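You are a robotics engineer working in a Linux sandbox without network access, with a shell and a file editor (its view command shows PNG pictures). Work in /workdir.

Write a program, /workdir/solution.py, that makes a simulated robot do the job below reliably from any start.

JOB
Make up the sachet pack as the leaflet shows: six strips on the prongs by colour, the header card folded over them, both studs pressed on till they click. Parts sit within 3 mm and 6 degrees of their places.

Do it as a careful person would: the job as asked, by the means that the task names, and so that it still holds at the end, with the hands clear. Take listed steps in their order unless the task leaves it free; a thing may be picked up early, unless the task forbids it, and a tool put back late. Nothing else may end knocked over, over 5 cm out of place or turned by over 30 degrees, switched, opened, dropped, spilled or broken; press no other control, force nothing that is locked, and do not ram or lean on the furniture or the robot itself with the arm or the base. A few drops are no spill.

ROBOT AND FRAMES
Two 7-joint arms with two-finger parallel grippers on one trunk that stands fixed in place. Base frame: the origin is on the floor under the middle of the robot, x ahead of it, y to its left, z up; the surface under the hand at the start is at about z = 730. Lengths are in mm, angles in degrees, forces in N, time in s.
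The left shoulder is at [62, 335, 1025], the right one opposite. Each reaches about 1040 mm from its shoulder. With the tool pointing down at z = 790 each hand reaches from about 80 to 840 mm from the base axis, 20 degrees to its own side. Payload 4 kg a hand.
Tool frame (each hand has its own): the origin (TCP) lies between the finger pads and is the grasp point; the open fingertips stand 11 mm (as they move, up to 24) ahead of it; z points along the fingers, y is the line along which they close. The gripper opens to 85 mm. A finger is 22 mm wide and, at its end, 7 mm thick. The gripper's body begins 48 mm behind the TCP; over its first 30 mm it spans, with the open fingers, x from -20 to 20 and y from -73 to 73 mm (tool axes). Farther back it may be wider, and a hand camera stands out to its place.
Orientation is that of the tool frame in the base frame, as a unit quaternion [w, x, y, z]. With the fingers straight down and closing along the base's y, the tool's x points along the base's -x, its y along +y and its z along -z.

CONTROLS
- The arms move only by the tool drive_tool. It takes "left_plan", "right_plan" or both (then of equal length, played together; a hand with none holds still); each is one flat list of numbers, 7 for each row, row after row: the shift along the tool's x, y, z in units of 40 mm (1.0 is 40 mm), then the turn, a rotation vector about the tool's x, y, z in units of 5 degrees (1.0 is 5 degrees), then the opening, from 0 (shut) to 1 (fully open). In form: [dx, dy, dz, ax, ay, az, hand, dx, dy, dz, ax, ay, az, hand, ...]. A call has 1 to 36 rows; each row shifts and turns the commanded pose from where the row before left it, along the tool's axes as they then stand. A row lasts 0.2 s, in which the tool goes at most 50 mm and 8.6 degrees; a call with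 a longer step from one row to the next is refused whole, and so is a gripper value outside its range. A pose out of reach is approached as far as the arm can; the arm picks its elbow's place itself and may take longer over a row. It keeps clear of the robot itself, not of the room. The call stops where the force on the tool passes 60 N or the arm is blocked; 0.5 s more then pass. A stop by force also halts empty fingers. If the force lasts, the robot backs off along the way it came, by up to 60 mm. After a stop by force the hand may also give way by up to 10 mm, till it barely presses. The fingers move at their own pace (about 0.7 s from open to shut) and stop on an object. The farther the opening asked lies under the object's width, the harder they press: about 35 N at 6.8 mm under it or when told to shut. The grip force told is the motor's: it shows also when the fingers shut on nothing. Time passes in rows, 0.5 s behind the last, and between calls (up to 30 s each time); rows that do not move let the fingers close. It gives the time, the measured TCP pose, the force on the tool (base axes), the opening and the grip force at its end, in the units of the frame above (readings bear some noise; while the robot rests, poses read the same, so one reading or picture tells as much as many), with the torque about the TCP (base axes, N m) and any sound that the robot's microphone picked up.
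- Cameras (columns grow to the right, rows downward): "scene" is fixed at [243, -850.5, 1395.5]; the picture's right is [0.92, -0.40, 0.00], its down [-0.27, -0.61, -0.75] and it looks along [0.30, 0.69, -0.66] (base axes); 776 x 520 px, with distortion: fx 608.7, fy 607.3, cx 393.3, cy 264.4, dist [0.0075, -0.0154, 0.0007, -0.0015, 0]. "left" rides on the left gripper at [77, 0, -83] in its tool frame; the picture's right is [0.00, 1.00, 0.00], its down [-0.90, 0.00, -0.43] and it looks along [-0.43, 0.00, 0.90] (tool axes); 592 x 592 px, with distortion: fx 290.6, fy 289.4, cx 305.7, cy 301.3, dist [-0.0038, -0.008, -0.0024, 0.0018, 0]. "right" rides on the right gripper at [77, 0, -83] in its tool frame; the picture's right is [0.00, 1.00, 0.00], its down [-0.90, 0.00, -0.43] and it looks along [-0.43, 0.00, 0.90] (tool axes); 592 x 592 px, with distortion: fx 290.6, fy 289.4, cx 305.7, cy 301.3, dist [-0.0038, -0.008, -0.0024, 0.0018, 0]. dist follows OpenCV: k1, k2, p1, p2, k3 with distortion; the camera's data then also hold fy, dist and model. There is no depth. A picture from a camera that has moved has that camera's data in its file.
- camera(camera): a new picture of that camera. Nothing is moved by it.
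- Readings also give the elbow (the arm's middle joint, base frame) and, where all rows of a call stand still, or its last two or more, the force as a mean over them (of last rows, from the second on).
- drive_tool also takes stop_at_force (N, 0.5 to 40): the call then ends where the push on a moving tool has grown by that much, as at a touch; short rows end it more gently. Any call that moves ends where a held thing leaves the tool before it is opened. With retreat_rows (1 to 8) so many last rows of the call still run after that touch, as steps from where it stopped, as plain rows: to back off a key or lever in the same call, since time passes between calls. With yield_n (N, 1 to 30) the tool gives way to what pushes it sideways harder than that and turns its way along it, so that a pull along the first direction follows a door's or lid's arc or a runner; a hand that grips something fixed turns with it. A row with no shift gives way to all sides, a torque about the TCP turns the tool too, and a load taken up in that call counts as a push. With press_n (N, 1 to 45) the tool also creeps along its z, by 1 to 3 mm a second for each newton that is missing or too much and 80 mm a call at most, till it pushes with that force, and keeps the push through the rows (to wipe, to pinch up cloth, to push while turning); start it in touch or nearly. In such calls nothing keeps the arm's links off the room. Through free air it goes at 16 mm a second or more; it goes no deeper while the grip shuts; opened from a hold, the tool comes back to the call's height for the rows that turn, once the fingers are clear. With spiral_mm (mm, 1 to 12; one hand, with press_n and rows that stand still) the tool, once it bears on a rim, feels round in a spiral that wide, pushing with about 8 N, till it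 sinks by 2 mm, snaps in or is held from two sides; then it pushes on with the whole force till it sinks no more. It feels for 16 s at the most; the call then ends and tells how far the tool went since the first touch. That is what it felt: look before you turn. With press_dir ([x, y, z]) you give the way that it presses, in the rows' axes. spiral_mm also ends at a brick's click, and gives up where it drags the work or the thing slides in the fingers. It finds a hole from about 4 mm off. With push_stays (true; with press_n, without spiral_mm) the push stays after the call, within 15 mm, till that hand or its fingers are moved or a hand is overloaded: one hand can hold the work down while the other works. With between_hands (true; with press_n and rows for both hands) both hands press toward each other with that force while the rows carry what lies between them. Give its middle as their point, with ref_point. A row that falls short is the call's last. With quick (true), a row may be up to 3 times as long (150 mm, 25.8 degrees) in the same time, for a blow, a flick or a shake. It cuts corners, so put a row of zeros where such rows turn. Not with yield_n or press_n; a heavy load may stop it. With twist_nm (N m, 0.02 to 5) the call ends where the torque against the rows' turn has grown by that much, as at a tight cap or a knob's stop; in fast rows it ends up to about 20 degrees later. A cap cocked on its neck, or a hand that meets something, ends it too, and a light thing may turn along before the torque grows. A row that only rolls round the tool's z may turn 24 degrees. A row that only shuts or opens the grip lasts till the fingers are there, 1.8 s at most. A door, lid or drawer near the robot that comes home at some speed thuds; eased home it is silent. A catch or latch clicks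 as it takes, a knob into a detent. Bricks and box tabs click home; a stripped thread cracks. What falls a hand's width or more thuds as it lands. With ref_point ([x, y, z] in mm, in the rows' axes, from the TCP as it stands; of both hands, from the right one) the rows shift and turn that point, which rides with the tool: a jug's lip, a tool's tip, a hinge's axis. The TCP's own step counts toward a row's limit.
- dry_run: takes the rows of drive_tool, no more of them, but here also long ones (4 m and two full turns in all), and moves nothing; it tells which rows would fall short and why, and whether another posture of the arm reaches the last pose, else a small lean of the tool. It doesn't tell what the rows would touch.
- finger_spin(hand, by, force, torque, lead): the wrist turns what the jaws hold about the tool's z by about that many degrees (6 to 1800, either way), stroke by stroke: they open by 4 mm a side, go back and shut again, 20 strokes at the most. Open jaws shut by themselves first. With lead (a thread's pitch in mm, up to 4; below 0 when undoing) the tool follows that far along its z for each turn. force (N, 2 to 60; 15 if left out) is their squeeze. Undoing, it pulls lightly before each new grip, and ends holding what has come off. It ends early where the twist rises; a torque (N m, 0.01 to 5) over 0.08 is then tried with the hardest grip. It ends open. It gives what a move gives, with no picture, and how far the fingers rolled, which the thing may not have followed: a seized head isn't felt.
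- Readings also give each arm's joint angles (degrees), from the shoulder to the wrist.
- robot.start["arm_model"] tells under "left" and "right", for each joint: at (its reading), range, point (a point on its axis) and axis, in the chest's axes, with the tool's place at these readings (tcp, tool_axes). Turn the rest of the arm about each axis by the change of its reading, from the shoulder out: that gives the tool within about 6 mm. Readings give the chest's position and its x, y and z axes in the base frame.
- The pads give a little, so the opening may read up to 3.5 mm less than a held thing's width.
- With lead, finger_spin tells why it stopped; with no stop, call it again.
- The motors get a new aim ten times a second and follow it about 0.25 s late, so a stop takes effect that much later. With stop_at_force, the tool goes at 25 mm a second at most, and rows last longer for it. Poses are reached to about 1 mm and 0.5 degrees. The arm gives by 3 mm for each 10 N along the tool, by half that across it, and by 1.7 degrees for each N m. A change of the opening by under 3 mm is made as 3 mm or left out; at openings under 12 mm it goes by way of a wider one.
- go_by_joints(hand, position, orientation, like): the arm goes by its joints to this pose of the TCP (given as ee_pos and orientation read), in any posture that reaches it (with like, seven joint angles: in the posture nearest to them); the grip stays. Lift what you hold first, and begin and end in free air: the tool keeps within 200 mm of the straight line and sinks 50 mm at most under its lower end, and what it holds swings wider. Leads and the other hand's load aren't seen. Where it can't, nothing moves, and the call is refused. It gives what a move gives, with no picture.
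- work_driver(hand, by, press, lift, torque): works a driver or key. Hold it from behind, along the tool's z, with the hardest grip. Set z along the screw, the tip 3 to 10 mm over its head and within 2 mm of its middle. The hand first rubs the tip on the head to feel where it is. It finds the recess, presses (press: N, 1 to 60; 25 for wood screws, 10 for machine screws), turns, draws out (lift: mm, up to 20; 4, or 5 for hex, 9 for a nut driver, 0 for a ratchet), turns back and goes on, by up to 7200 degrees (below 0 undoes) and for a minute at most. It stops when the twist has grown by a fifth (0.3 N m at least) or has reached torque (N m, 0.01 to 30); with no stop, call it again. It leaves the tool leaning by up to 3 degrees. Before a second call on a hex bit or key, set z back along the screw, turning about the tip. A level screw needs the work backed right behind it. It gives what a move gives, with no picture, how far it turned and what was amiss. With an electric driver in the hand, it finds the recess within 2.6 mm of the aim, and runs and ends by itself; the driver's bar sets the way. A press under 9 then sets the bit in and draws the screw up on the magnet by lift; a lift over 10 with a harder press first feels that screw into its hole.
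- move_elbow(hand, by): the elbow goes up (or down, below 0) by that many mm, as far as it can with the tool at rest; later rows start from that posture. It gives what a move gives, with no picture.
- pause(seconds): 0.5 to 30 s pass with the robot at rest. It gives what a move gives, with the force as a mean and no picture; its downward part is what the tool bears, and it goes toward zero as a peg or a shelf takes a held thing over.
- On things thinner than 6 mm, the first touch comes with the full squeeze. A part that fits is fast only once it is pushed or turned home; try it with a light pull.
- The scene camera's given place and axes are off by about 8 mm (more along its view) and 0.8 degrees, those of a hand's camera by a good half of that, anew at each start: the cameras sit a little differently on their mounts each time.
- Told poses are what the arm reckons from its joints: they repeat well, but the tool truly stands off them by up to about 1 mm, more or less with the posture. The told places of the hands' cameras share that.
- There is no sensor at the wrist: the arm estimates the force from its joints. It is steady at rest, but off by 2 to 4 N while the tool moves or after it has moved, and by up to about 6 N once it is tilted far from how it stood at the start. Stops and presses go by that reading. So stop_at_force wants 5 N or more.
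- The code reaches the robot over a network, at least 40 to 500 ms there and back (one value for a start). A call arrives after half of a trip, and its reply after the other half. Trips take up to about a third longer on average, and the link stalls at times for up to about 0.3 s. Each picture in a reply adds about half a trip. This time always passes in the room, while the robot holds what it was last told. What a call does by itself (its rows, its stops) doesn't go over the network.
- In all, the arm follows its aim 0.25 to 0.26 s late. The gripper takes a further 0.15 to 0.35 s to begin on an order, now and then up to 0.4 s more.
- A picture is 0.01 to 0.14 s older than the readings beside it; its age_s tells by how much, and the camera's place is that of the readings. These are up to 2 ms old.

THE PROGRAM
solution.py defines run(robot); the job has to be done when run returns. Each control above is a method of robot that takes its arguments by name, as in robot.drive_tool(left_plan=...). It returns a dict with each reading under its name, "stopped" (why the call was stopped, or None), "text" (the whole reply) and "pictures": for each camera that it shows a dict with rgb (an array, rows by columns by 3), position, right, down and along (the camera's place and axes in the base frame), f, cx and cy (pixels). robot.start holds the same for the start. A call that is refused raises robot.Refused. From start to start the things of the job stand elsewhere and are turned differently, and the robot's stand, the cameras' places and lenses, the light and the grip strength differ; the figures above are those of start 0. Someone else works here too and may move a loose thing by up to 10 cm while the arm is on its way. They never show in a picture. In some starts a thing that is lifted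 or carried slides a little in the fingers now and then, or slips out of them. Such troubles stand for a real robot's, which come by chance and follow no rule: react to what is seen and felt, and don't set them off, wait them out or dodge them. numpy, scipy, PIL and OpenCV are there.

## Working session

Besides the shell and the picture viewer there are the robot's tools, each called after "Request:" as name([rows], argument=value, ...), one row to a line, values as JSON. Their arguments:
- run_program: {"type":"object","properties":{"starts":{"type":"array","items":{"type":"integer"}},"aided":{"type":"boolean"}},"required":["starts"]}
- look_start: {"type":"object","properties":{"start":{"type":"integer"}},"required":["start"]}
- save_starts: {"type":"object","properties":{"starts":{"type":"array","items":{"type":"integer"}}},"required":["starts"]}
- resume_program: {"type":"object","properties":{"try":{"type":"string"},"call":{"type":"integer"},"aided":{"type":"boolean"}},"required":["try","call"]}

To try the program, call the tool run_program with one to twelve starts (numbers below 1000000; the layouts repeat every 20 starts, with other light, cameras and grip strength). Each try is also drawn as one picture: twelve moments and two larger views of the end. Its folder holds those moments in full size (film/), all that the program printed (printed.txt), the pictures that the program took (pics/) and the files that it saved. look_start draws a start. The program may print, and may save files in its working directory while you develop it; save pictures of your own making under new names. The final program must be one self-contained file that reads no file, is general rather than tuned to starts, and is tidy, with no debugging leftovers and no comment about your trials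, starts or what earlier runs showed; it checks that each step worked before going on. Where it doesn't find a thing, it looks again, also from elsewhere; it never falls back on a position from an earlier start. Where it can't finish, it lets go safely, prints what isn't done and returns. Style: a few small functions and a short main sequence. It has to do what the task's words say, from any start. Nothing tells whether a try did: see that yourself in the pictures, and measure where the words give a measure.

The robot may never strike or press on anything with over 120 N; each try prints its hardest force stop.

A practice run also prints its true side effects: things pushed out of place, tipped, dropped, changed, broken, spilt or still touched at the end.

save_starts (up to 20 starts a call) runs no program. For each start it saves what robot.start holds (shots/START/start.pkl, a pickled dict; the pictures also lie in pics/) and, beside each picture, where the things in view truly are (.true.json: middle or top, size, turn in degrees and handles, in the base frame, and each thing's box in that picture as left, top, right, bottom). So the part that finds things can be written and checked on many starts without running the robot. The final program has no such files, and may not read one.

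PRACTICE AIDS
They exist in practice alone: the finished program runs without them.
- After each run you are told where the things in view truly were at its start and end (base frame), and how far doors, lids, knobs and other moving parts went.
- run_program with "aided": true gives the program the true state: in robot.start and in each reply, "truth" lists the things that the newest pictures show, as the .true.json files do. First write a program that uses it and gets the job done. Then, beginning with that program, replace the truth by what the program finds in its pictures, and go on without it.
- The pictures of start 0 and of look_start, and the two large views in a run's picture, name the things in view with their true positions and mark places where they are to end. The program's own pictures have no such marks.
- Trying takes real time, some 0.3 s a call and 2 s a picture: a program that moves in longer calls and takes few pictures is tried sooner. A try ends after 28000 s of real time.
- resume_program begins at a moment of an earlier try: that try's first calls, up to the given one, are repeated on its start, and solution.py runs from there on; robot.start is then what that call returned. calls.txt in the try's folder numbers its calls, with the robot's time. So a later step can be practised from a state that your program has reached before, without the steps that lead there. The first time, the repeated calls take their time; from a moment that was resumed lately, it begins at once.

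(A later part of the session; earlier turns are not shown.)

```bash
cd /workdir; cat dev/see.py; cat dev/tail.py
```

```text
import cv2
import numpy as np
from scipy.ndimage import gaussian_filter1d
from scipy.optimize import least_squares
from scipy.spatial.transform import Rotation


# ---------------------------------------------------------------- poses: x, y, z, yaw, pitch, roll

def pose(x=0, y=0, z=0, yaw=0, pitch=0, roll=0):
    return np.array([x, y, z, yaw, pitch, roll], float)


def turn(angles):
    return Rotation.from_euler('ZYX', angles, degrees=True).as_matrix()


def angles_of(matrix):
    return Rotation.from_matrix(matrix).as_euler('ZYX', degrees=True)


def at(frame, points):
    return frame[:3] + np.asarray(points, float) @ turn(frame[3:]).T


def join(frame, local):
    return np.r_[at(frame, local[:3]), angles_of(turn(frame[3:]) @ turn(local[3:]))]


def inverse(frame):
    back = turn(frame[3:]).T
    return np.r_[-back @ frame[:3], angles_of(back)]


def within(frame, other):
    """The other pose as seen from the frame."""
    return join(inverse(frame), other)


# ---------------------------------------------------------------- shapes: rows of point, direction, colour mix

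GREY = (-3.3, 0, 3.3)
WHITE = (-2.0, 0, 3.0)
BLUE = (0, 0, 1.5)
GREEN = (-2.5, 2.5, 0)
DARK = (-0.5, -0.5, -0.5)


def line(start, end, mix):
    """Edge points from start to end; the colour mix is higher on their left."""
    start, end = np.array(start, float), np.array(end, float)
    length = np.linalg.norm(end - start)
    dx, dy = (end - start) / length
    return [[*point, 0, -dy, dx, 0, *mix] for point in np.linspace(start, end, int(length / 2.5) + 1)]


def arc(radius, mix, first=0, last=340, z=0):
    """Edge points on a circle; the colour mix is higher inside."""
    angles = np.radians(np.arange(first, last + 1, 20))
    return [[radius * c, radius * s, z, -c, -s, 0, *mix] for c, s in zip(np.cos(angles), np.sin(angles))]


OPEN_CARD = np.array(line((68, -43), (68, 43), GREY) + line((66, 45), (18, 45), GREY)
                     + line((18, -45), (66, -45), GREY) + line((-18, 43), (-18, -43), GREY))
TAB = np.array(line((8, -13), (8, 13), WHITE) + arc(3, np.negative(WHITE)))
STRIP = np.vstack([TAB, line((6, 15), (-46, 15), WHITE), line((-46, -15), (6, -15), WHITE),
                   line((-12, 9), (-12, -11), BLUE), line((-44, -9), (-44, 11), BLUE),
                   line((-42, 12.5), (-16, 12.5), BLUE), line((-14, -12.5), (-40, -12.5), BLUE)])
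STRIP_SIGNS = np.vstack([TAB, TAB, STRIP])
STUD = np.array(arc(7.2, GREY))
HELD_STUD = np.array(arc(7.2, DARK, -50, 50) + arc(7.2, np.negative(GREEN), 130, 230, z=-10))
COVER = np.array(line((-18, 43), (-18, -43), GREEN) + line((-16, -45), (16, -45), GREEN)
                 + line((16, 45), (-16, 45), GREEN))


class View:
    """A picture of a hand's camera; mount corrects the camera's told place and axes."""

    def __init__(self, picture, mount):
        self.picture, self.mount = picture, mount
        self.rgb = cv2.GaussianBlur(picture['rgb'].astype(np.float32), (0, 0), 0.6)
        self.axes = np.array([picture[name] for name in ('right', 'down', 'along')], float)

    def pixels(self, points, mount=None):
        picture, mount = self.picture, self.mount if mount is None else mount
        local = ((points - picture['position']) @ self.axes.T - mount[:3]) @ turn(mount[3:])
        x, y = np.clip(np.moveaxis(local[..., :2] / np.maximum(local[..., 2:], 1), -1, 0), -1.5, 1.5)
        k1, k2, p1, p2, k3 = picture['dist']
        r2 = x * x + y * y
        gain = 1 + r2 * (k1 + r2 * (k2 + r2 * k3))
        u = x * gain + 2 * p1 * x * y + p2 * (r2 + 2 * x * x)
        v = y * gain + 2 * p2 * x * y + p1 * (r2 + 2 * y * y)
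        return np.stack([picture['f'] * u + picture['cx'], picture['fy'] * v + picture['cy']], -1)

    def clear_of_fingers(self, frame):
        return self.pixels(frame[:3])[1] < self.picture['cy'] + 0.1 * self.picture['fy']

    def colours(self, points):
        """The colours seen at a two-dimensional array of points."""
        return cv2.remap(self.rgb, self.pixels(points).astype(np.float32), None, cv2.INTER_LINEAR) + 8

    def patch(self, frame, half_x, half_y, cell):
        """A grid of points round the frame's origin, and their colours."""
        x, y = np.mgrid[-half_x:half_x + 1, -half_y:half_y + 1] * cell
        points = at(frame, np.dstack([x, y, 0 * x]))
        return points, self.colours(points)


def search(view, shape, frame, size, yaws=(0,), cell=1.0, least=0.4):
    """Likely poses of a flat shape within size (x, y) of the frame's origin, the best first."""
    margin = int(np.linalg.norm(shape[:, :2], axis=1).max() / cell) + 3
    points, colours = view.patch(frame, int(size[0] / cell) + margin, int(size[1] / cell) + margin, cell)
    colours /= cv2.blur(colours.mean(2), (7, 7))[..., None]
    maps = {tuple(mix): colours @ np.float32(mix) for mix in np.unique(shape[:, 6:], axis=0)}
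    points = points[margin:-margin, margin:-margin]
    rows, columns = points.shape[:2]
    best, best_yaw = np.zeros((2, rows, columns), np.float32)
    for yaw in yaws:
        score = np.zeros_like(best)
        ends = [np.rint(at(pose(margin, margin, 0, yaw), shape[:, :3] / cell + side * shape[:, 3:6])).astype(int)
                for side in (1.25, -1.25)]
        for (i, j, _), (k, l, _), mix in zip(*ends, shape[:, 6:]):
            image = maps[tuple(mix)]
            score += np.clip(image[i:i + rows, j:j + columns] - image[k:k + rows, l:l + columns], -0.4, 0.4)
        score /= 0.4 * len(shape)
        best_yaw[score > best] = yaw
        best = np.maximum(best, score)
    best = cv2.GaussianBlur(best, (0, 0), 0.7)
    peaks = np.argwhere((best > least) & (best == cv2.dilate(best, np.ones((15, 15)))))
    peaks = sorted(map(tuple, peaks), key=lambda peak: -best[peak])[:40]
    return [pose(*points[peak], frame[3] + best_yaw[peak], *frame[4:]) for peak in peaks]


def edges(view, shape, frame, reach):
    """The shape's points that have an edge within reach, that edge's pixel and the direction across it."""
    axes = turn(frame[3:])
    points, rises = at(frame, shape[:, :3]), shape[:, 3:6] @ axes.T
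    steps = np.arange(-reach - 1, reach + 1.01, 0.05)
    colours = view.colours(points[:, None] + steps[:, None] * rises[:, None])
    profile = (colours * shape[:, None, 6:]).sum(2) / colours.mean((1, 2))[:, None]
    slope = gaussian_filter1d(profile, 7, axis=1, order=1)[:, 20:-20] / 0.05
    best = slope.argmax(1)
    seen = (slope.max(1) > 0.1) & (best > 0) & (best < slope.shape[1] - 1)
    found = points + steps[best + 20, None] * rises
    along = view.pixels(found + np.cross(rises, axes[:, 2])) - view.pixels(found)
    across = along[:, ::-1] * [1, -1] / (np.linalg.norm(along, axis=1, keepdims=True) + 1e-9)
    return shape[seen, :3], view.pixels(found)[seen], across[seen]


def misfit(view, seen, frame):
    points, pixels, across = seen
    return ((view.pixels(at(frame, points)) - pixels) * across).sum(1)


def match(view, shape, frame):
    """The share of the shape's points that lie on an edge."""
    return (abs(misfit(view, edges(view, shape, frame, 1.5), frame)) < 1.3).sum() / len(shape)


def fit(view, shape, guess, play, reaches=(3, 1.5, 1)):
    """Lays the shape on its edges; play tells how far each part of the guess may be off."""
    change = np.zeros(6)
    for reach in reaches:
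        seen = edges(view, shape, guess + change * play, reach)
        change = least_squares(lambda c: np.r_[misfit(view, seen, guess + c * play), 0.5 * c], change,
                               loss='cauchy', f_scale=0.5 * reach).x
    return guess + change * play


# ---- dev only
import pickle, traceback
np.set_printoptions(precision=2, suppress=True, linewidth=200)
_log = []
class _Proxy:
    def __init__(s, robot):
        s.r, s.start, s.Refused, s.calls = robot, robot.start, robot.Refused, []
    def __getattr__(s, name):
        def call(**kw):
            try:
                out = getattr(s.r, name)(**kw)
            except Exception as e:
                s.calls.append(dict(name=name, kw=kw, text='EXC %r' % e)); LOG('EXC', name, e); raise
            s.calls.append(dict({k: v for k, v in out.items() if k != 'pictures'}, name=name, kw=kw))
            extra = [x for x in out['text'].split('\n') if x.startswith('heard')]
            if extra or out['stopped']: LOG('   *', extra, out['stopped'])
            return out
        return call
def LOG(*a):
    _log.append('%d ' % (len(_P.calls) if _P else 0) + ' '.join(('%.2f' % x) if isinstance(x, float) else str(x) for x in a))
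_P = None
_run = run
def run(robot):
    global _P
    _P = _Proxy(robot); _log.clear()
    try:
        _run(_P)
    except Exception:
        LOG(traceback.format_exc()); print(traceback.format_exc()[-600:])
    open('log.txt', 'w').write('\n'.join(_log) + '\n')
    pickle.dump(_P.calls, open('calls.pkl', 'wb'))
    print('retries', sum('RETRY' in l for l in _log))
```

```bash
cd /workdir; cat -n dev/act.py | sed -n 1,420p
```

```text
     1	
     2	
     3	def dark_spot(view, frame):
     4	    """The pixel in the middle of the dark spot near the frame's origin."""
     5	    points, colours = view.patch(frame, 28, 28, 0.25)
     6	    weight = np.maximum(0.8 * np.median(colours.mean(2)) - colours.mean(2), 0) + 1e-9
     7	    return view.pixels((points * weight[..., None]).sum((0, 1)) / weight.sum())
     8	
     9	
    10	def tint(colours):
    11	    """Green and blue against red, which shadows hardly change."""
    12	    return np.log(colours[..., 1:] / colours[..., :1])
    13	
    14	
    15	def colour_of(view, strip):
    16	    red, green, blue = np.median(view.patch(join(strip, pose(-28)), 12, 9, 1)[1], axis=(0, 1))
    17	    return 'chilli' if red > 1.7 * green else 'turmeric' if green > 1.8 * blue else 'pepper'
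    18	
    19	
    20	# ---------------------------------------------------------------- the robot
    21	
    22	FLIP = np.diag([-1.0, 1.0, -1.0])
    23	
    24	
    25	class Trouble(Exception):
    26	    """A step that could not be done."""
    27	
    28	
    29	class Miss(Trouble):
    30	    """A step that went wrong and may be tried again."""
    31	
    32	
    33	def expect(condition, otherwise):
    34	    if not condition:
    35	        raise Miss(otherwise)
    36	
    37	
    38	class Hand:
    39	    """One arm. With the fingers down and closing along y, its frame is parallel to the base's."""
    40	
    41	    def __init__(self, job, side):
    42	        self.job, self.side, self.aim = job, side, 85
    43	
    44	    def read(self, name):
    45	        return self.job.reading[f'{self.side}_{name}']
    46	
    47	    def now(self):
    48	        w, x, y, z = self.read('orientation')
    49	        return np.r_[self.read('ee_pos'), angles_of(Rotation.from_quat([x, y, z, w]).as_matrix() @ FLIP)]
    50	
    51	    def play(self, rows, **options):
    52	        for first in range(0, len(rows), 36):
    53	            plan = [float(value) for row in rows[first:first + 36] for value in (*row, self.aim / 85)]
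    54	            self.job.reading = self.job.robot.drive_tool(**{f'{self.side}_plan': plan}, **options)
    55	            if self.job.reading['stopped']:
    56	                expect('left the tool' not in self.job.reading['stopped'], 'the part slipped out of the fingers')
    57	                break
    58	
    59	    def rows(self, way, step):
    60	        """Rows that lead through the poses, turning the wrist the way round that it has room for."""
    61	        way, rows = np.array([self.now(), *way]), []
    62	        way[:, 3] = (way[:, 3] + 305) % 360 - 305
    63	        for start, end in zip(way, way[1:]):
    64	            count = max(np.linalg.norm((end - start)[:3]) / step, np.linalg.norm((end - start)[3:]) / 7.5)
    65	            stops = np.linspace(start, end, int(count) + 2)
    66	            for move in map(within, stops, stops[1:]):
    67	                twist = Rotation.from_matrix(turn(move[3:])).as_rotvec(degrees=True)
    68	                rows.append([*FLIP @ move[:3] / 40, *FLIP @ twist / 5])
    69	        return rows
    70	
    71	    def feel(self, *way, step=5, force=8):
    72	        """Goes through the poses until it touches something; tells how far from the last it ended."""
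    73	        self.play(self.rows(way, step), stop_at_force=force)
    74	        return np.linalg.norm((self.now() - way[-1])[:3])
    75	
    76	    def go(self, *way, step=40, opening=None):
    77	        self.aim = self.aim if opening is None else opening
    78	        for _ in range(3):
    79	            self.play(self.rows(way, step))
    80	            if self.job.reading['stopped']:
    81	                break
    82	            if np.linalg.norm((self.now() - way[-1])[:3]) < 3:
    83	                return
    84	            way = way[-1:]
    85	        raise Trouble(f'the {self.side} arm did not get through')
    86	
    87	    def travel(self, goal, height, opening=None):
    88	        """Goes up to the height, across, and down to the goal."""
    89	        start, height = self.now(), max(height, goal[2])
    90	        if start[2] < height - 5:
    91	            self.go(pose(*start[:2], height, *start[3:]), step=20)
    92	        self.go(pose(*goal[:2], height, *goal[3:]), goal, opening=opening)
    93	
    94	    def grip(self, opening):
    95	        self.aim = opening
    96	        self.play([[0] * 6])
    97	
    98	    def press(self, force, shift=(0, 0, 0), way=(0, 0, -1), **options):
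    99	        """Presses that way, sliding by the shift meanwhile."""
   100	        axes = FLIP @ turn(self.now()[3:]).T
   101	        self.play([[*axes @ shift / 120, 0, 0, 0]] * 3, press_n=force,
   102	                  press_dir=list(axes @ way / np.linalg.norm(way)), **options)
   103	
   104	
   105	class Job:
   106	    """The robot's latest reading and what it has found out."""
   107	
   108	    def __init__(self, robot):
   109	        self.robot, self.reading = robot, robot.start
   110	        self.left, self.right = Hand(self, 'left'), Hand(self, 'right')
   111	        self.mount, self.card, self.wood = pose(), None, None
   112	        self.studs, self.folded = [], False
   113	
   114	    def look(self):
   115	        return View(self.robot.camera(camera='right')['pictures']['right'], self.mount)
   116	
   117	    def place(self, *local, **angles):
   118	        """A pose given in the card's frame."""
   119	        return join(self.card, pose(*local, **angles))
   120	
   121	    def views(self, lookouts, opening=None):
   122	        for lookout in lookouts:
   123	            self.right.travel(self.place(*lookout), CARD_Z + CLEAR, opening)
   124	            yield self.look()
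   125	
   126	
   127	# ---------------------------------------------------------------- the card
   128	
   129	CARD_Z = 755                      # the card's face, 25 mm over the table; heights below count from it
   130	BOARD, ON_RAIL, ON_BOARD = -15, -1, -13
   131	CLEAR = 85                        # a hand at this height passes over everything on the board
   132	PRONG_X, PRONG_Y = 4, 26
   133	HOLES = pose(46.9, -26), pose(46.9, 26)
   134	COLOURS = 'pepper', 'turmeric', 'chilli'
   135	LEFT_REST, RIGHT_REST = pose(400, 330, 1050), pose(430, -250, 1050)
   136	RIGHT_POSTURE = [-30, 25, -65, 90, 22, 82, 143]
   137	OVER_CARD = 20, 0, 85
   138	
   139	
   140	def get_ready(job):
   141	    job.left.go(LEFT_REST)
   142	    job.right.go(RIGHT_REST)
   143	    job.reading = job.robot.go_by_joints(hand='right', position=list(RIGHT_REST[:3]), orientation=[0, 0, 1, 0],
   144	                                         like=RIGHT_POSTURE)
   145	
   146	
   147	def card_holes(view, near, size, yaws=(0,)):
   148	    """The open card's pose and the pixels of its two holes, or None."""
   149	    for guess in search(view, OPEN_CARD, near, size, yaws, cell=2)[:3]:
   150	        card = fit(view, OPEN_CARD, guess, pose(5, 5, 8, 3))
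   151	        if match(view, OPEN_CARD, card) > 0.7:
   152	            return card, np.array([dark_spot(view, join(card, hole)) for hole in HOLES])
   153	    return None
   154	
   155	
   156	def find_card(job):
   157	    for shift in pose(), pose(-60, 130), pose(-60, -200), pose(60, 0, 40):
   158	        job.right.go(RIGHT_REST + shift)
   159	        view = job.look()
   160	        found = card_holes(view, pose(480, RIGHT_REST[1] + shift[1], CARD_Z), (220, 350), range(-32, 33, 4))
   161	        if found:
   162	            job.card = pose(*found[0][:2], CARD_Z, found[0][3])
   163	            job.wood = np.median(tint(view.patch(job.place(-60, 0, BOARD), 30, 30, 3)[1]), axis=(0, 1))
   164	            return
   165	    raise Trouble('the card was not found')
   166	
   167	
   168	def solve_card(job, sightings, mount_play):
   169	    """Sets the card's pose and the camera's mount from sightings of the holes; gives the worst miss in pixels."""
   170	    def unpack(change):
   171	        return job.card + pose(*change[:2], 0, change[2]), job.mount * (mount_play == 0) + change[3:] * mount_play
   172	
   173	    def misses(change):
   174	        card, mount = unpack(change)
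   175	        holes = at(card, np.array(HOLES)[:, :3])
   176	        return np.r_[np.ravel([view.pixels(holes, mount) - pixels for view, pixels in sightings]), 0.3 * change[3:]]
   177	
   178	    answer = least_squares(misses, np.zeros(9))
   179	    job.card, job.mount = unpack(answer.x)
   180	    return abs(answer.fun[:-6]).max()
   181	
   182	
   183	def calibrate(job):
   184	    """Looks at the card from several sides to learn where it is and how the camera sits on the hand."""
   185	    lookouts = [(20, 0, 165), (20, 0, 75, 40), (20, 0, 75, -40), (20, 0, 75, -110), (70, 50, 75), (70, -50, 75),
   186	                (0, 0, 55)]
   187	    for _ in range(2):
   188	        sightings = []
   189	        for view in job.views(lookouts):
   190	            found = card_holes(view, job.card, (30, 30))
   191	            if found:
   192	                sightings.append((view, found[1]))
   193	                miss = solve_card(job, sightings, pose(5, 5, 8, 0.6, 0.6, 0.6))
   194	        LOG('calibrate', len(sightings), miss, job.mount, job.card)
   195	        if len(sightings) >= 6 and miss < 1.5:
   196	            return
   197	        find_card(job)
   198	    raise Trouble('the card could not be measured')
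   199	
   200	
   201	def follow_card(job, view):
   202	    """Measures the open card again, as it has some play in its cradle."""
   203	    before = job.card
   204	    miss = solve_card(job, [(view, np.array([dark_spot(view, join(job.card, hole)) for hole in HOLES]))], pose())
   205	    if miss > 1.5 or match(view, OPEN_CARD, job.card) < 0.4:
   206	        job.card = before
   207	    LOG('follow', miss, match(view, OPEN_CARD, job.card), job.card)
   208	
   209	
   210	# ---------------------------------------------------------------- the strips
   211	
   212	STRIP_PLAY = pose(5, 5, 8, 4, 6, 4)
   213	STRIP_GRIP = pose(-34, 0, 20)
   214	STRIP_LOOKOUTS = (-60, 0, 290), (-60, 170, 190), (-60, -170, 190), (-60, 0, 170), (-160, 0, 230)
   215	
   216	
   217	def strips_in(view, near, size, yaws, colour):
   218	    """The poses of the strips of that colour, each with its origin in its hole."""
   219	    guesses = [guess for guess in search(view, STRIP_SIGNS, near, size, yaws) if colour_of(view, guess) == colour]
   220	    strips = [fit(view, STRIP, guess, STRIP_PLAY) for guess in guesses[:12]]
   221	    return [strip for strip in strips if match(view, STRIP, strip) > 0.7 and match(view, TAB, strip) > 0.6]
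   222	
   223	
   224	def settled(view, strip):
   225	    """The strip's pose refined with its height known, if it lies flat on a rail or the board."""
   226	    for height in CARD_Z + ON_RAIL, CARD_Z + ON_BOARD:
   227	        if abs(strip[2] - height - 1) < 3.5 and max(abs(strip[4:])) < 3:
   228	            return fit(view, STRIP, pose(*strip[:2], height, strip[3]), pose(3, 3, 0, 3))
   229	    return strip
   230	
   231	
   232	def find_strip(job, colour, side, taken):
   233	    """The loose strip of that colour that lies best for the prong on that side."""
   234	    for view in job.views(STRIP_LOOKOUTS):
   235	        for yaws in range(-10, 11, 5), range(0, 360, 5):
   236	            strips = [strip for strip in strips_in(view, job.place(-70, 0, -4), (190, 430), yaws, colour)
   237	                      if all(np.linalg.norm((strip - prong)[:2]) > 8 for prong in taken)]
   238	            if len(strips) + len(taken) >= 2:
   239	                break
   240	        if strips:
   241	            return min(strips, key=lambda strip: abs(within(job.card, strip)[1] - 130 * side))
   242	    raise Trouble(f'a {colour} strip was not found')
   243	
   244	
   245	def pick_strip(job, strip, colour):
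   246	    """Takes the strip by the edges of its first sachet. Gives its pose in the hand and the camera's bias."""
   247	    hand = job.right
   248	    hand.travel(join(pose(*strip[:4]), pose(-10, 0, 86)), CARD_Z + CLEAR, opening=42)
   249	    for lift, size in (16, 25), (0, 8):
   250	        view = job.look()
   251	        found = strips_in(view, strip, (size, size), (-5, 0, 5), colour)
   252	        expect(found, 'the strip is no longer where it was')
   253	        strip = settled(view, found[0])
   254	        LOG('strip', within(job.card, strip))
   255	        goal = join(strip, STRIP_GRIP)
   256	        goal[2] = max(goal[2], CARD_Z + BOARD + 24.5) + lift
   257	        expect(hand.feel(goal, step=8) < 2.5, 'something is in the way of the fingers')
   258	    hand.grip(32)
   259	    hand.grip(27)
   260	    view = job.look()
   261	    seen = fit(view, STRIP, strip, STRIP_PLAY)
   262	    expect(holds_strip(hand) and match(view, STRIP, seen) > 0.7, 'the fingers did not get the strip')
   263	    strip = settled(view, seen)
   264	    LOG('held', within(hand.now(), strip), within(seen, strip))
   265	    return within(hand.now(), strip), within(seen, strip)
   266	
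   267	
   268	def holds_strip(hand):
   269	    return 28.6 < hand.read('opening') < 34
   270	
   271	
   272	def held_strip(job, held, bias):
   273	    """The strip's pose in the hand as it is seen now."""
   274	    view, hand = job.look(), job.right.now()
   275	    for guess in [join(hand, held)] + search(view, STRIP, join(hand, held), (15, 5), (-5, 0, 5))[:2]:
   276	        seen = fit(view, STRIP, guess, pose(4, 1, 4, 3, 8, 3))
   277	        LOG('  in hand', within(hand, join(seen, bias)), match(view, STRIP, seen))
   278	        if match(view, STRIP, seen) > 0.62:
   279	            return within(hand, join(seen, bias))
   280	    raise Miss('the strip has shifted in the fingers')
   281	
   282	
   283	def carry_strip(job, held, spot):
   284	    """Lifts the strip clear and lays its tail down toward the spot."""
   285	    hand, goal = job.right, join(spot, inverse(held))
   286	    lifted = hand.now()
   287	    lifted[2] = CARD_Z + 160
   288	    ways = ([lifted], [np.r_[at(goal, (-72, 0, 0))[:2], lifted[2], goal[3:]]],
   289	            [join(goal, pose(x, 0, z)) for x, z in ((-72, 113), (-33, 82), (-12, 50), (0, 28))])
   290	    for way, step in zip(ways, (25, 25, 15)):
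   291	        hand.go(*way, step=step)
   292	        expect(holds_strip(hand), 'the strip slipped out of the fingers')
   293	
   294	
   295	def thread_strip(job, held, bias, spot):
   296	    """Lowers the strip's hole over the prong and lets go."""
   297	    hand = job.right
   298	    held = held_strip(job, held, bias)
   299	    for _ in range(3):
   300	        above = join(spot + pose(z=26), inverse(held))
   301	        if np.linalg.norm((hand.now() - above)[:2]) < 0.7:
   302	            break
   303	        hand.go(above, step=10)
   304	    short = hand.feel(join(spot + pose(z=1.5), inverse(held)), step=4, force=6)
   305	    LOG('thread', short)
   306	    hand.grip(38)
   307	
   308	
   309	def on_prong(job, view, spot, colour):
   310	    strip = fit(view, STRIP, spot, pose(3, 3, 0, 3))
   311	    off = within(spot, strip)
   312	    LOG('on prong', off, match(view, STRIP, strip), colour_of(view, strip))
   313	    return (match(view, STRIP, strip) > 0.6 and colour_of(view, strip) == colour
   314	            and np.linalg.norm(off[:2]) < 2.4 and abs(off[3]) < 4)
   315	
   316	
   317	def hang_strip(job, layer, side):
   318	    colour, prong = COLOURS[layer], pose(PRONG_X, side * PRONG_Y, 2.3 + 4 * layer)
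   319	    taken = [job.place(PRONG_X, PRONG_Y)] if side < 0 else []
   320	    held, bias = pick_strip(job, find_strip(job, colour, side, taken), colour)
   321	    carry_strip(job, held, job.place(*prong))
   322	    thread_strip(job, held, bias, job.place(*prong))
   323	    view = next(job.views([OVER_CARD], opening=85))
   324	    follow_card(job, view)
   325	    expect(on_prong(job, view, job.place(*prong), colour), 'the strip is not on its prong')
   326	
   327	
   328	# ---------------------------------------------------------------- the fold
   329	
   330	COVER_Z = 14.5
   331	DOWN_AND_IN = 0, -0.3, -1         # pressing so, the leaning finger doesn't tip the card over its edge
   332	
   333	
   334	def by_point(job, point, roll, *places):
   335	    """Poses of a rolled hand that bring one point of its fingers to these places on the card."""
   336	    return [join(job.place(*place, roll=roll), pose(*np.negative(point))) for place in places]
   337	
   338	
   339	def swing(radius, y, z, angles):
   340	    """Places on an arc round the card's first crease."""
   341	    return [(18 + radius * np.cos(angle), y, z + radius * np.sin(angle)) for angle in np.radians(angles)]
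   342	
   343	
   344	def raise_flap(job):
   345	    """The open left hand's lower finger goes under the flap from the side and stands it up."""
   346	    hand, finger = job.left, ((-11, 42.5, -11), -50)
   347	    hand.go(*by_point(job, *finger, (20, 250, 195), (52, 90, 45)), opening=85)
   348	    hand.go(*by_point(job, *finger, (52, 60, 12)), step=15)
   349	    if hand.feel(*by_point(job, *finger, (52, 38, -7)), step=6) > 3:
   350	        raise Trouble('the finger did not get under the flap')
   351	    hand.go(*by_point(job, *finger, *swing(34, 38, -6.5, range(10, 101, 10))), step=7)
   352	    hand.go(*by_point(job, *finger, (60, 38, 29), (70, 60, 35)), step=7)
   353	    hand.go(*by_point(job, *finger, (70, 80, 75)), opening=0)
   354	
   355	
   356	def lay_flap(job):
   357	    """The shut left hand sweeps the flap over the prongs and keeps it down."""
   358	    hand, finger = job.left, ((-11, 7, -24), -50)
   359	    hand.go(*by_point(job, *finger, (58, 50, 31)))
   360	    hand.go(*by_point(job, *finger, (56, 36, 29)), step=10)
   361	    hand.go(*by_point(job, *finger, *swing(50, 36, -10, range(50, 91, 10)),
   362	                      *swing(26, 36, COVER_Z, range(100, 181, 10))), step=4)
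   363	    hand.press(7, way=DOWN_AND_IN, push_stays=True)
   364	
   365	
   366	def cover_offset(job):
   367	    """How far the folded flap lies from its place over the card's back, or None if it isn't down."""
   368	    view = next(job.views([(10, -PRONG_Y, CLEAR)], opening=42))
   369	    home = job.place(0, 0, COVER_Z)
   370	    cover = fit(view, COVER, home, pose(3, 3, 0, 2))
   371	    LOG('cover', within(home, cover), match(view, COVER, cover))
   372	    return within(home, cover) if match(view, COVER, cover) > 0.6 else None
   373	
   374	
   375	def fold(job):
   376	    """Folds the card while the right hand holds it down; the left hand stays on the flap."""
   377	    above, touch = by_point(job, (11, -7, -24), 30, (-23, PRONG_Y, 45), (-23, PRONG_Y, 16))
   378	    job.right.travel(above, CARD_Z + CLEAR, opening=0)
   379	    job.right.go(touch, step=10)
   380	    job.right.press(12, push_stays=True)
   381	    raise_flap(job)
   382	    lay_flap(job)
   383	    job.folded = True
   384	    job.right.go(job.right.now() + pose(-5, -5, 25), step=8)
   385	    for _ in range(6):
   386	        off = cover_offset(job)
   387	        if off is None:
   388	            raise Trouble('the flap is not down')
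   389	        if abs(off[0] - 0.3) < 0.5:
   390	            break
   391	        job.left.press(8, turn(job.card[3:]) @ [0.3 - off[0], 0, 0], DOWN_AND_IN, push_stays=True)
   392	    job.card = job.place(0, off[1], 0, off[3])
   393	
   394	
   395	def leave_flap(job):
   396	    start = job.left.now()
   397	    job.left.go(start + pose(0, 5, 10), step=4)
   398	    job.left.go(start + pose(-20, 85, 90), LEFT_REST)
   399	
   400	
   401	# ---------------------------------------------------------------- the studs
   402	
   403	STUD_FACE = 10.5                  # the height of a stud's shoulder, which is what the camera sees as its rim
   404	STUD_GRIP = 17
   405	STUD_SEAT = 25.5
   406	RIGHT_LOOKOUTS = (55, -110, 145), (-80, -150, 220), (55, -220, 145)
   407	STUD_LOOKOUTS = (55, 0, 190), (55, 130, 145), *RIGHT_LOOKOUTS, (-80, 150, 220)
   408	# What stands on the board, as middle x, y and half sizes: cradle, block, the pack's strips, the six rails.
   409	FIXTURES = [(-2, 0, 21, 54), (25, 0, 20, 11), (-100, 0, 85, 42),
   410	            *[(-100, side * y, 90, 10) for side in (1, -1) for y in (125, 193, 261)]]
   411	FLAP = 43, 0, 25, 45
   412	
   413	
   414	def studs_in(job, view, near, size):
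   415	    """The loose studs in view: round spots of a stud's size that are greyer than the board and not green."""
   416	    points, colours = view.patch(near, *size, 1)
   417	    green, blue = cv2.split(cv2.GaussianBlur(tint(colours), (0, 0), 1) - job.wood)
   418	    grey = cv2.morphologyEx(np.uint8((blue > 0.14) & (green < 0.27)), cv2.MORPH_OPEN,
   419	                            cv2.getStructuringElement(cv2.MORPH_ELLIPSE, (7, 7)))
   420	    _, labels, stats, _ = cv2.connectedComponentsWithStats(grey)
```

```bash
cd /workdir; cat -n dev/act.py | sed -n 420,900p
```

```text
   420	    _, labels, stats, _ = cv2.connectedComponentsWithStats(grey)
   421	    depth, studs = cv2.distanceTransform(grey, cv2.DIST_L2, 5), []
   422	    for label in np.flatnonzero((110 < stats[:, 4]) & (stats[:, 4] < 380)):
   423	        middle = np.unravel_index((depth * (labels == label)).argmax(), depth.shape)
   424	        stud = pose(*points[middle], job.card[3])
   425	        x, y = within(job.card, stud)[:2]
   426	        if stats[label, 4] < 6 * depth[middle] ** 2 and (abs(y) > 50 or x > 22) and view.clear_of_fingers(stud):
   427	            studs.append(fit(view, STUD, stud, pose(3, 3)))
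   428	            LOG('  stud', within(job.card, studs[-1])[:2], stats[label, 4], float(depth[middle]))
   429	    return studs
   430	
   431	
   432	def stud_at(job, view, stud):
   433	    green, blue = cv2.split(tint(view.patch(stud, 4, 4, 1)[1]) - job.wood)
   434	    LOG('  stud at', float(np.quantile(green, 0.75)), float(np.quantile(blue, 0.25)))
   435	    return np.quantile(blue, 0.25) > 0.08 and np.quantile(green, 0.75) < 0.25
   436	
   437	
   438	def find_studs(job, lookouts, count, wanted=lambda stud: True):
   439	    """Looks from one place after another till it has seen that many loose studs of the wanted kind."""
   440	    studs = []
   441	    for view in job.views(lookouts, opening=85):
   442	        for stud in studs_in(job, view, job.place(-70, 0, BOARD + STUD_FACE), (190, 430)):
   443	            if wanted(stud) and all(np.linalg.norm((stud - other)[:2]) > 10 for other in studs):
   444	                studs.append(stud)
   445	        if len(studs) >= count:
   446	            break
   447	    job.studs = studs
   448	    return studs
   449	
   450	
   451	def finger_room(job, stud, yaw):
   452	    """How far the fingers stay from everything else when they come down on the stud at that yaw."""
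   453	    fingers = [(x, y, 0) for x in (-11, 0, 11) for y in (-24, -14, 14, 24)]
   454	    points = at(within(job.card, pose(*stud[:3], job.card[3] + yaw)), fingers)[:, None, :2]
   455	    others = [within(job.card, other)[:2] for other in job.studs if np.linalg.norm((other - stud)[:2]) > 10]
   456	    boxes = np.array(FIXTURES + ([] if job.folded else [FLAP]) + [(*other, 8, 8) for other in others])
   457	    return (abs(points - boxes[:, :2]) - boxes[:, 2:]).max(2).min()
   458	
   459	
   460	def pick_stud(job, stud):
   461	    """Takes the stud by its sides. Gives its pose in the hand."""
   462	    hand = job.right
   463	    yaw = job.card[3] + max((0, -20, 20, -45, 45, -70, -90, -110), key=lambda yaw: min(finger_room(job, stud, yaw), 3))
   464	    hand.travel(pose(*stud[:2], CARD_Z + CLEAR - 10, yaw), CARD_Z + CLEAR, opening=28)
   465	    found = studs_in(job, job.look(), stud, (35, 35))
   466	    expect(found, 'the stud is no longer where it was')
   467	    stud = pose(*min(found, key=lambda other: np.linalg.norm((other - stud)[:2]))[:3], yaw)
   468	    hand.go(stud + pose(z=STUD_GRIP + 18), step=15)
   469	    expect(stud_at(job, job.look(), stud), 'the stud is no longer where it was')
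   470	    expect(hand.feel(stud + pose(z=STUD_GRIP)) < 2.5, 'something is in the way of the fingers')
   471	    hand.grip(0)
   472	    expect(holds_stud(hand), 'the fingers did not get the stud')
   473	    return within(hand.now(), stud) * [1, 0, 1, 0, 0, 0]
   474	
   475	
   476	def holds_stud(hand):
   477	    return 12.5 < hand.read('opening') < 16.5
   478	
   479	
   480	def put_stud_aside(job):
   481	    """Stands the held stud on a free spot to the right of the card."""
   482	    spot = max((job.place(60, y, BOARD + STUD_FACE) for y in (-110, -150, -190)),
   483	               key=lambda spot: min([40] + [np.linalg.norm((spot - stud)[:2]) for stud in job.studs]))
   484	    job.right.travel(spot + pose(z=STUD_GRIP + 12), CARD_Z + 67)
   485	    job.right.feel(spot + pose(z=STUD_GRIP - 1), step=3, force=6)
   486	    job.right.grip(28)
   487	
   488	
   489	def press_stud(job, held, side):
   490	    """Presses the held stud on the prong till it clicks."""
   491	    hand, seat = job.right, job.place(PRONG_X, side * PRONG_Y, STUD_SEAT)
   492	    hand.travel(join(seat + pose(z=24), inverse(held)), CARD_Z + 67)
   493	    expect(holds_stud(hand), 'the stud slipped out of the fingers')
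   494	    view = job.look()
   495	    seen = fit(view, HELD_STUD, join(hand.now(), held), pose(3, 1))
   496	    shift, held = within(hand.now(), seen) - held, within(hand.now(), seen)
   497	    LOG('held stud', held, shift, match(view, HELD_STUD, seen))
   498	    expect(match(view, HELD_STUD, seen) > 0.6 and abs(shift[0] + 0.5) < 1.7, 'the stud has shifted in the fingers')
   499	    for _ in range(3):
   500	        above = join(seat + pose(z=10), inverse(held))
   501	        hand.go(above, step=5)
   502	        if np.linalg.norm((hand.now() - above)[:2]) < 0.7:
   503	            break
   504	    hand.feel(join(seat + pose(z=2), inverse(held)), step=2)
   505	    for search_width in {}, {'spiral_mm': 4}:
   506	        if 'snap' not in job.reading['text']:
   507	            hand.press(20, **search_width)
   508	    LOG('pressed', within(seat, join(hand.now(), held)))
   509	    expect('snap' in job.reading['text'], 'the stud did not click')
   510	    hand.grip(26)
   511	
   512	
   513	def fasten(job, stud, side):
   514	    held = pick_stud(job, stud)
   515	    try:
   516	        press_stud(job, held, side)
   517	    except Miss:
   518	        if holds_stud(job.right):
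   519	            put_stud_aside(job)
   520	        raise
   521	
   522	
   523	def in_reach(job, stud):
   524	    """Whether the right hand can get at the stud while the left one is on the flap."""
   525	    return within(job.card, stud)[1] < -10
   526	
   527	
   528	def arrange_studs(job):
   529	    """Sees to it that no stud is in the left finger's way and that one is in reach."""
   530	    for _ in range(3):
   531	        studs = find_studs(job, STUD_LOOKOUTS, 2)
   532	        expect(studs, 'no stud was found')
   533	        in_the_way = [stud for stud in studs if all(abs(within(job.card, stud)[:2] - (63, 45)) < (23, 28))]
   534	        if not in_the_way and any(in_reach(job, stud) for stud in studs):
   535	            return
   536	        pick_stud(job, (in_the_way or studs)[0])
   537	        put_stud_aside(job)
   538	    raise Miss('the studs could not be moved out of the way')
   539	
   540	
   541	def first_stud(job):
   542	    studs = find_studs(job, RIGHT_LOOKOUTS, 1, lambda stud: in_reach(job, stud))
   543	    if studs:
   544	        fasten(job, studs[0], -1)
   545	    return bool(studs)
   546	
   547	
   548	def close_card(job):
   549	    """Folds the card and pins the flap with the first stud before it can spring back."""
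   550	    insist(arrange_studs, job)
   551	    fold(job)
   552	    pinned = insist(first_stud, job)
   553	    job.right.travel(job.place(10, -60, CLEAR), CARD_Z + CLEAR)
   554	    leave_flap(job)
   555	    job.folded = pinned
   556	    expect(pinned, 'no stud was in reach')
   557	
   558	
   559	def second_stud(job):
   560	    studs = find_studs(job, STUD_LOOKOUTS, 1)
   561	    expect(studs, 'the second stud was not found')
   562	    fasten(job, studs[0], 1)
   563	
   564	
   565	def check_pack(job):
   566	    view = next(job.views([OVER_CARD], opening=85))
   567	    home = job.place(0, 0, COVER_Z)
   568	    cover = fit(view, COVER, home, pose(3, 3, 0, 2))
   569	    LOG('final', within(home, cover), match(view, COVER, cover))
   570	    expect(match(view, COVER, cover) > 0.6, 'the flap is not down')
   571	    for side in 1, -1:
   572	        expect(stud_at(job, view, job.place(PRONG_X, side * PRONG_Y, STUD_SEAT)), 'a stud is not on its prong')
   573	
   574	
   575	def insist(step, job, *details):
   576	    """Does a step, and starts it afresh with open fingers when it goes wrong."""
   577	    for _ in range(6):
   578	        try:
   579	            return step(job, *details)
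   580	        except Miss as miss:
   581	            reason = miss
   582	            LOG('RETRY', miss)
   583	            job.right.grip(max(job.right.aim, 28 if job.right.aim < 20 else 42))
   584	    raise Trouble(reason)
   585	
   586	
   587	def run(robot):
   588	    job = Job(robot)
   589	    try:
   590	        get_ready(job)
   591	        find_card(job)
   592	        calibrate(job)
   593	        for layer in range(3):
   594	            for side in 1, -1:
   595	                insist(hang_strip, job, layer, side)
   596	        insist(close_card, job)
   597	        insist(second_stud, job)
   598	        check_pack(job)
   599	    except (Trouble, robot.Refused) as trouble:
   600	        LOG('NOT DONE', trouble)
   601	        print('Not done:', trouble)
```

```bash
cd /workdir; ls runs; for s in 42 38 28; do echo "== $s"; grep -n -B6 -A3 RETRY runs/015_start$s/log.txt | cut -c1-170; done
```

```text
002_start0
003_start0
004_start0
005_start0
006_start0
007_start0
008_start0
009_start0
010_start0
011_start0
012_start12
012_start3
012_start4
012_start9
013_start21
014_start21
014_start22
015_start25
015_start28
015_start31
015_start37
015_start38
015_start42
== 42
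8-45 follow 0.04 0.83 [ 476.96 -230.42  755.     -0.21    0.      0.  ]
9-45 on prong [0.18 0.48 0.   0.32 0.   0.  ] 0.94 pepper
10-50 strip [  -5.83 -193.07   -1.      0.36    0.      0.  ]
11-52 strip [  -5.61 -192.95   -1.      0.52    0.      0.  ]
12-56 held [ 34.13  -0.79 -19.81  -0.12   0.     0.46] [ 0.1  -0.01 -0.13 -0.06  0.5  -0.03]
13-57    * ['heard: thud'] stopped in row 6 (right hand): the held thing left the tool; the commanded pose is now the measured one
14:57 RETRY the part slipped out of the fingers
15-63 strip [  24.55 -206.41   -2.7    -5.53    4.27   -0.69]
16-65 strip [  24.32 -206.32   -2.83   -5.43    4.68    0.38]
17-69 held [ 35.1   -0.33 -20.87   0.23  -1.17  -0.58] [ 0. -0.  0. -0.  0.  0.]
--
27-100 follow 0.03 0.77 [ 477.58 -230.65  755.     -0.01    0.      0.  ]
28-100 on prong [0.5  0.48 0.   0.22 0.   0.  ] 0.86 turmeric
29-105 strip [  -6.92 -260.93   -1.      0.09    0.      0.  ]
30-107 strip [  -7.07 -260.65   -1.      0.26    0.      0.  ]
31-111 held [ 34.29  -0.95 -19.94  -0.31   0.23   0.23] [ 0.25  0.   -0.29 -0.05  0.57 -0.38]
32-113    * [] stopped in row 4 (right hand): the held thing left the tool; the commanded pose is now the measured one
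33:113 RETRY the part slipped out of the fingers
34-119 strip [  45.23 -222.49  -13.      0.8     0.      0.  ]
35-121 strip [  45.18 -222.21  -13.      0.79    0.      0.  ]
36-125 held [ 33.84  -0.86 -22.27  -0.08   0.46   0.  ] [ 0.25  0.02 -0.26  0.04  0.17  0.2 ]
== 38
51-185 cover [-2.73 -0.65  0.   -0.05  0.    0.  ] 0.89
52-188 cover [ 0.1  -0.68  0.   -0.26  0.    0.  ] 0.89
53-191   stud [  60.56 -109.04] 205 7.99
54-191   stud [ 97.62 -40.07] 254 8.00
55-193   stud [  60.14 -109.02] 189 7.19
56-195   stud at -0.01 -0.08
57:195 RETRY the stud is no longer where it was
58-199   stud [ 48.87 -18.23] 226 7.80
59-199   stud [ 97.76 -39.95] 257 8.00
60-201   stud [ 48.65 -18.3 ] 203 7.59
== 28
28-109 follow 0.09 0.68 [ 476.41 -230.28  755.      0.19    0.      0.  ]
29-109 on prong [ 0.08 -0.09  0.   -0.58  0.    0.  ] 0.95 turmeric
30-114 strip [ -5.3  261.17  -1.     0.08   0.     0.  ]
31-116 strip [ -5.45 261.04  -1.    -0.05   0.     0.  ]
32-120 held [ 33.87   0.01 -20.07   0.29  -0.23  -0.35] [ 0.81  0.01 -0.89  0.02  0.    0.06]
33-122    * ['heard: thud'] stopped in row 5 (right hand): the held thing left the tool; the commanded pose is now the measured one
34:122 RETRY the part slipped out of the fingers
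35-128 strip [  -6.61 -124.59   -1.     -0.03    0.      0.  ]
36-130 strip [  -6.34 -124.47   -1.     -0.03    0.      0.  ]
37-134 held [ 33.11   0.35 -20.37   0.4    0.12  -0.11] [ 0.88 -0.02 -0.93 -0.01 -0.15  0.17]
```

```bash
cd /workdir; for s in 42 38 25 31 37 28; do echo "== $s"; grep -E "cover|final|held stud|pressed" runs/015_start$s/log.txt | cut -c1-170; done; cat dev/calls.py
```

```text
== 42
198 cover [-2.39 -0.29  0.   -0.02  0.    0.  ] 0.90
201 cover [-0.33 -0.6   0.   -0.11  0.    0.  ] 0.90
204 cover [ 0.44 -0.76  0.   -0.21  0.    0.  ] 0.92
216 held stud [ -1.42  -0.5  -17.3    0.     0.    -0.  ] [-0.65 -0.5  -0.    0.    0.   -0.  ] 1.00
221 pressed [-0.01  0.4  -0.5   0.22  0.    0.34]
241 held stud [ -0.86  -0.4  -17.5   -0.     0.     0.  ] [-0.4 -0.4  0.  -0.   0.   0. ] 1.00
244 pressed [ 0.19  0.8  -0.6  -0.12 -0.11  0.  ]
249 final [0.14 0.31 0.   0.14 0.   0.  ] 1.00
== 38
185 cover [-2.73 -0.65  0.   -0.05  0.    0.  ] 0.89
188 cover [ 0.1  -0.68  0.   -0.26  0.    0.  ] 0.89
208 held stud [ -1.27  -0.42 -17.9   -0.     0.     0.  ] [-0.77 -0.42  0.   -0.    0.    0.  ] 1.00
211 pressed [-0.23 -0.22 -0.3   0.21  0.   -0.23]
230 held stud [  0.72  -0.2  -17.3   -0.     0.     0.  ] [ 0.76 -0.2  -0.   -0.    0.    0.  ] 1.00
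234 pressed [ 0.08  0.3  -1.    0.21 -0.34 -0.23]
239 final [0.49 0.23 0.   0.23 0.   0.  ] 1.00
== 25
172 cover [-3.05 -0.25  0.   -0.13  0.    0.  ] 0.92
175 cover [-0.58 -0.44  0.   -0.29  0.    0.  ] 0.89
178 cover [ 1.17 -0.43  0.   -0.3   0.    0.  ] 0.89
181 cover [ 1.28 -0.25  0.   -0.26  0.    0.  ] 0.89
184 cover [ 0.86 -0.42  0.   -0.23  0.    0.  ] 0.90
187 cover [-0.11 -0.27  0.   -0.2   0.    0.  ] 0.89
199 held stud [ -0.06   1.32 -17.7   -0.     0.    -0.  ] [-0.16  1.32 -0.01 -0.    0.   -0.  ] 1.00
202 pressed [-0.55  0.24 -0.41  0.08  0.23 -0.46]
221 held stud [ -0.25   1.22 -17.1    0.     0.     0.  ] [-0.1   1.22  0.    0.    0.    0.  ] 1.00
224 pressed [-0.25  0.35 -0.29 -0.15 -0.34  0.23]
229 final [-1.03  0.27  0.    0.35  0.    0.  ] 1.00
== 31
167 cover [-1.93 -0.22  0.    0.04  0.    0.  ] 0.90
170 cover [-1.55 -0.35  0.   -0.3   0.    0.  ] 0.90
173 cover [ 0.89 -0.61  0.   -0.3   0.    0.  ] 0.92
176 cover [ 0.83 -0.56  0.   -0.3   0.    0.  ] 0.90
179 cover [ 0.43 -0.39  0.   -0.34  0.    0.  ] 0.92
191 held stud [  0.99  -0.05 -17.3   -0.     0.    -0.  ] [ 0.87 -0.05  0.   -0.    0.   -0.  ] 1.00
195 pressed [ 0.7   0.2  -1.99  0.07 -0.34  0.23]
215 held stud [ -0.08   0.23 -17.7   -0.     0.     0.  ] [-0.13  0.23  0.   -0.    0.    0.  ] 1.00
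218 pressed [ 0.62  1.   -1.6   0.3  -0.23 -0.34]
223 final [-1.31  0.42  0.   -0.2   0.    0.  ] 1.00
== 37
182 cover [-1.99 -0.72  0.    0.14  0.    0.  ] 0.89
185 cover [-0.02 -0.84  0.   -0.15  0.    0.  ] 0.89
197 held stud [ -1.25   0.67 -17.39   0.     0.     0.  ] [-0.17  0.67  0.    0.    0.    0.  ] 0.92
200 pressed [ 0.15  0.09 -0.39  0.44  0.    0.  ]
219 held stud [ -1.53   0.34 -17.5   -0.     0.     0.  ] [-1.1   0.34  0.   -0.    0.    0.  ] 0.83
222 pressed [ 0.13  0.26 -0.39  0.09  0.23  0.  ]
227 final [-1.03  0.79  0.   -0.38  0.    0.  ] 1.00
== 28
188 cover [-2.39 -0.89  0.    0.68  0.    0.  ] 0.89
191 cover [-0.73 -1.02  0.    0.34  0.    0.  ] 0.89
194 cover [-0.33 -0.96  0.    0.02  0.    0.  ] 0.89
197 cover [ 0.51 -0.95  0.   -0.06  0.    0.  ] 0.89
209 held stud [  0.41  -0.03 -17.4   -0.     0.     0.  ] [ 0.43 -0.03  0.   -0.    0.    0.  ] 1.00
212 pressed [ 0.29  0.22 -0.7   0.24  0.   -0.34]
231 held stud [ -0.65  -0.26 -17.9   -0.     0.     0.  ] [-0.43 -0.26  0.   -0.    0.    0.  ] 1.00
236 pressed [ 0.73  0.62 -0.2   0.13 -0.34 -0.23]
241 final [0.18 0.61 0.   0.03 0.   0.  ] 1.00
import pickle,sys,numpy as np
C=pickle.load(open(sys.argv[1]+'/calls.pkl','rb'))
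a,b=int(sys.argv[2]),int(sys.argv[3]); pat=sys.argv[4] if len(sys.argv)>4 else None
for i in range(a,min(b,len(C))+1):
    c=C[i-1]; kw=c['kw']
    side='left' if 'left_plan' in kw else 'right'
    o=[i,c['name'],{k:(len(v)//7 if k.endswith('plan') else v) for k,v in kw.items() if k!='press_dir'}]
    if side+'_ee_pos' in c: o+=[c['time'],c[side+'_ee_pos'],'f',c[side+'_force'],'op',c[side+'_opening'],c['stopped'],[x for x in c['text'].split('\n') if not x.startswith(('left_','right_','time','chest','left joints','right joints'))]]
    print(*o)
    if pat and c['name']=='camera':
        for t in c.get('truth',[]):
            if pat in t['name'] and 'sachet of' not in t['name']: print('        ',t['name'],t['centre'],t.get('yaw'),t.get('tilt'),t.get('now'))
```

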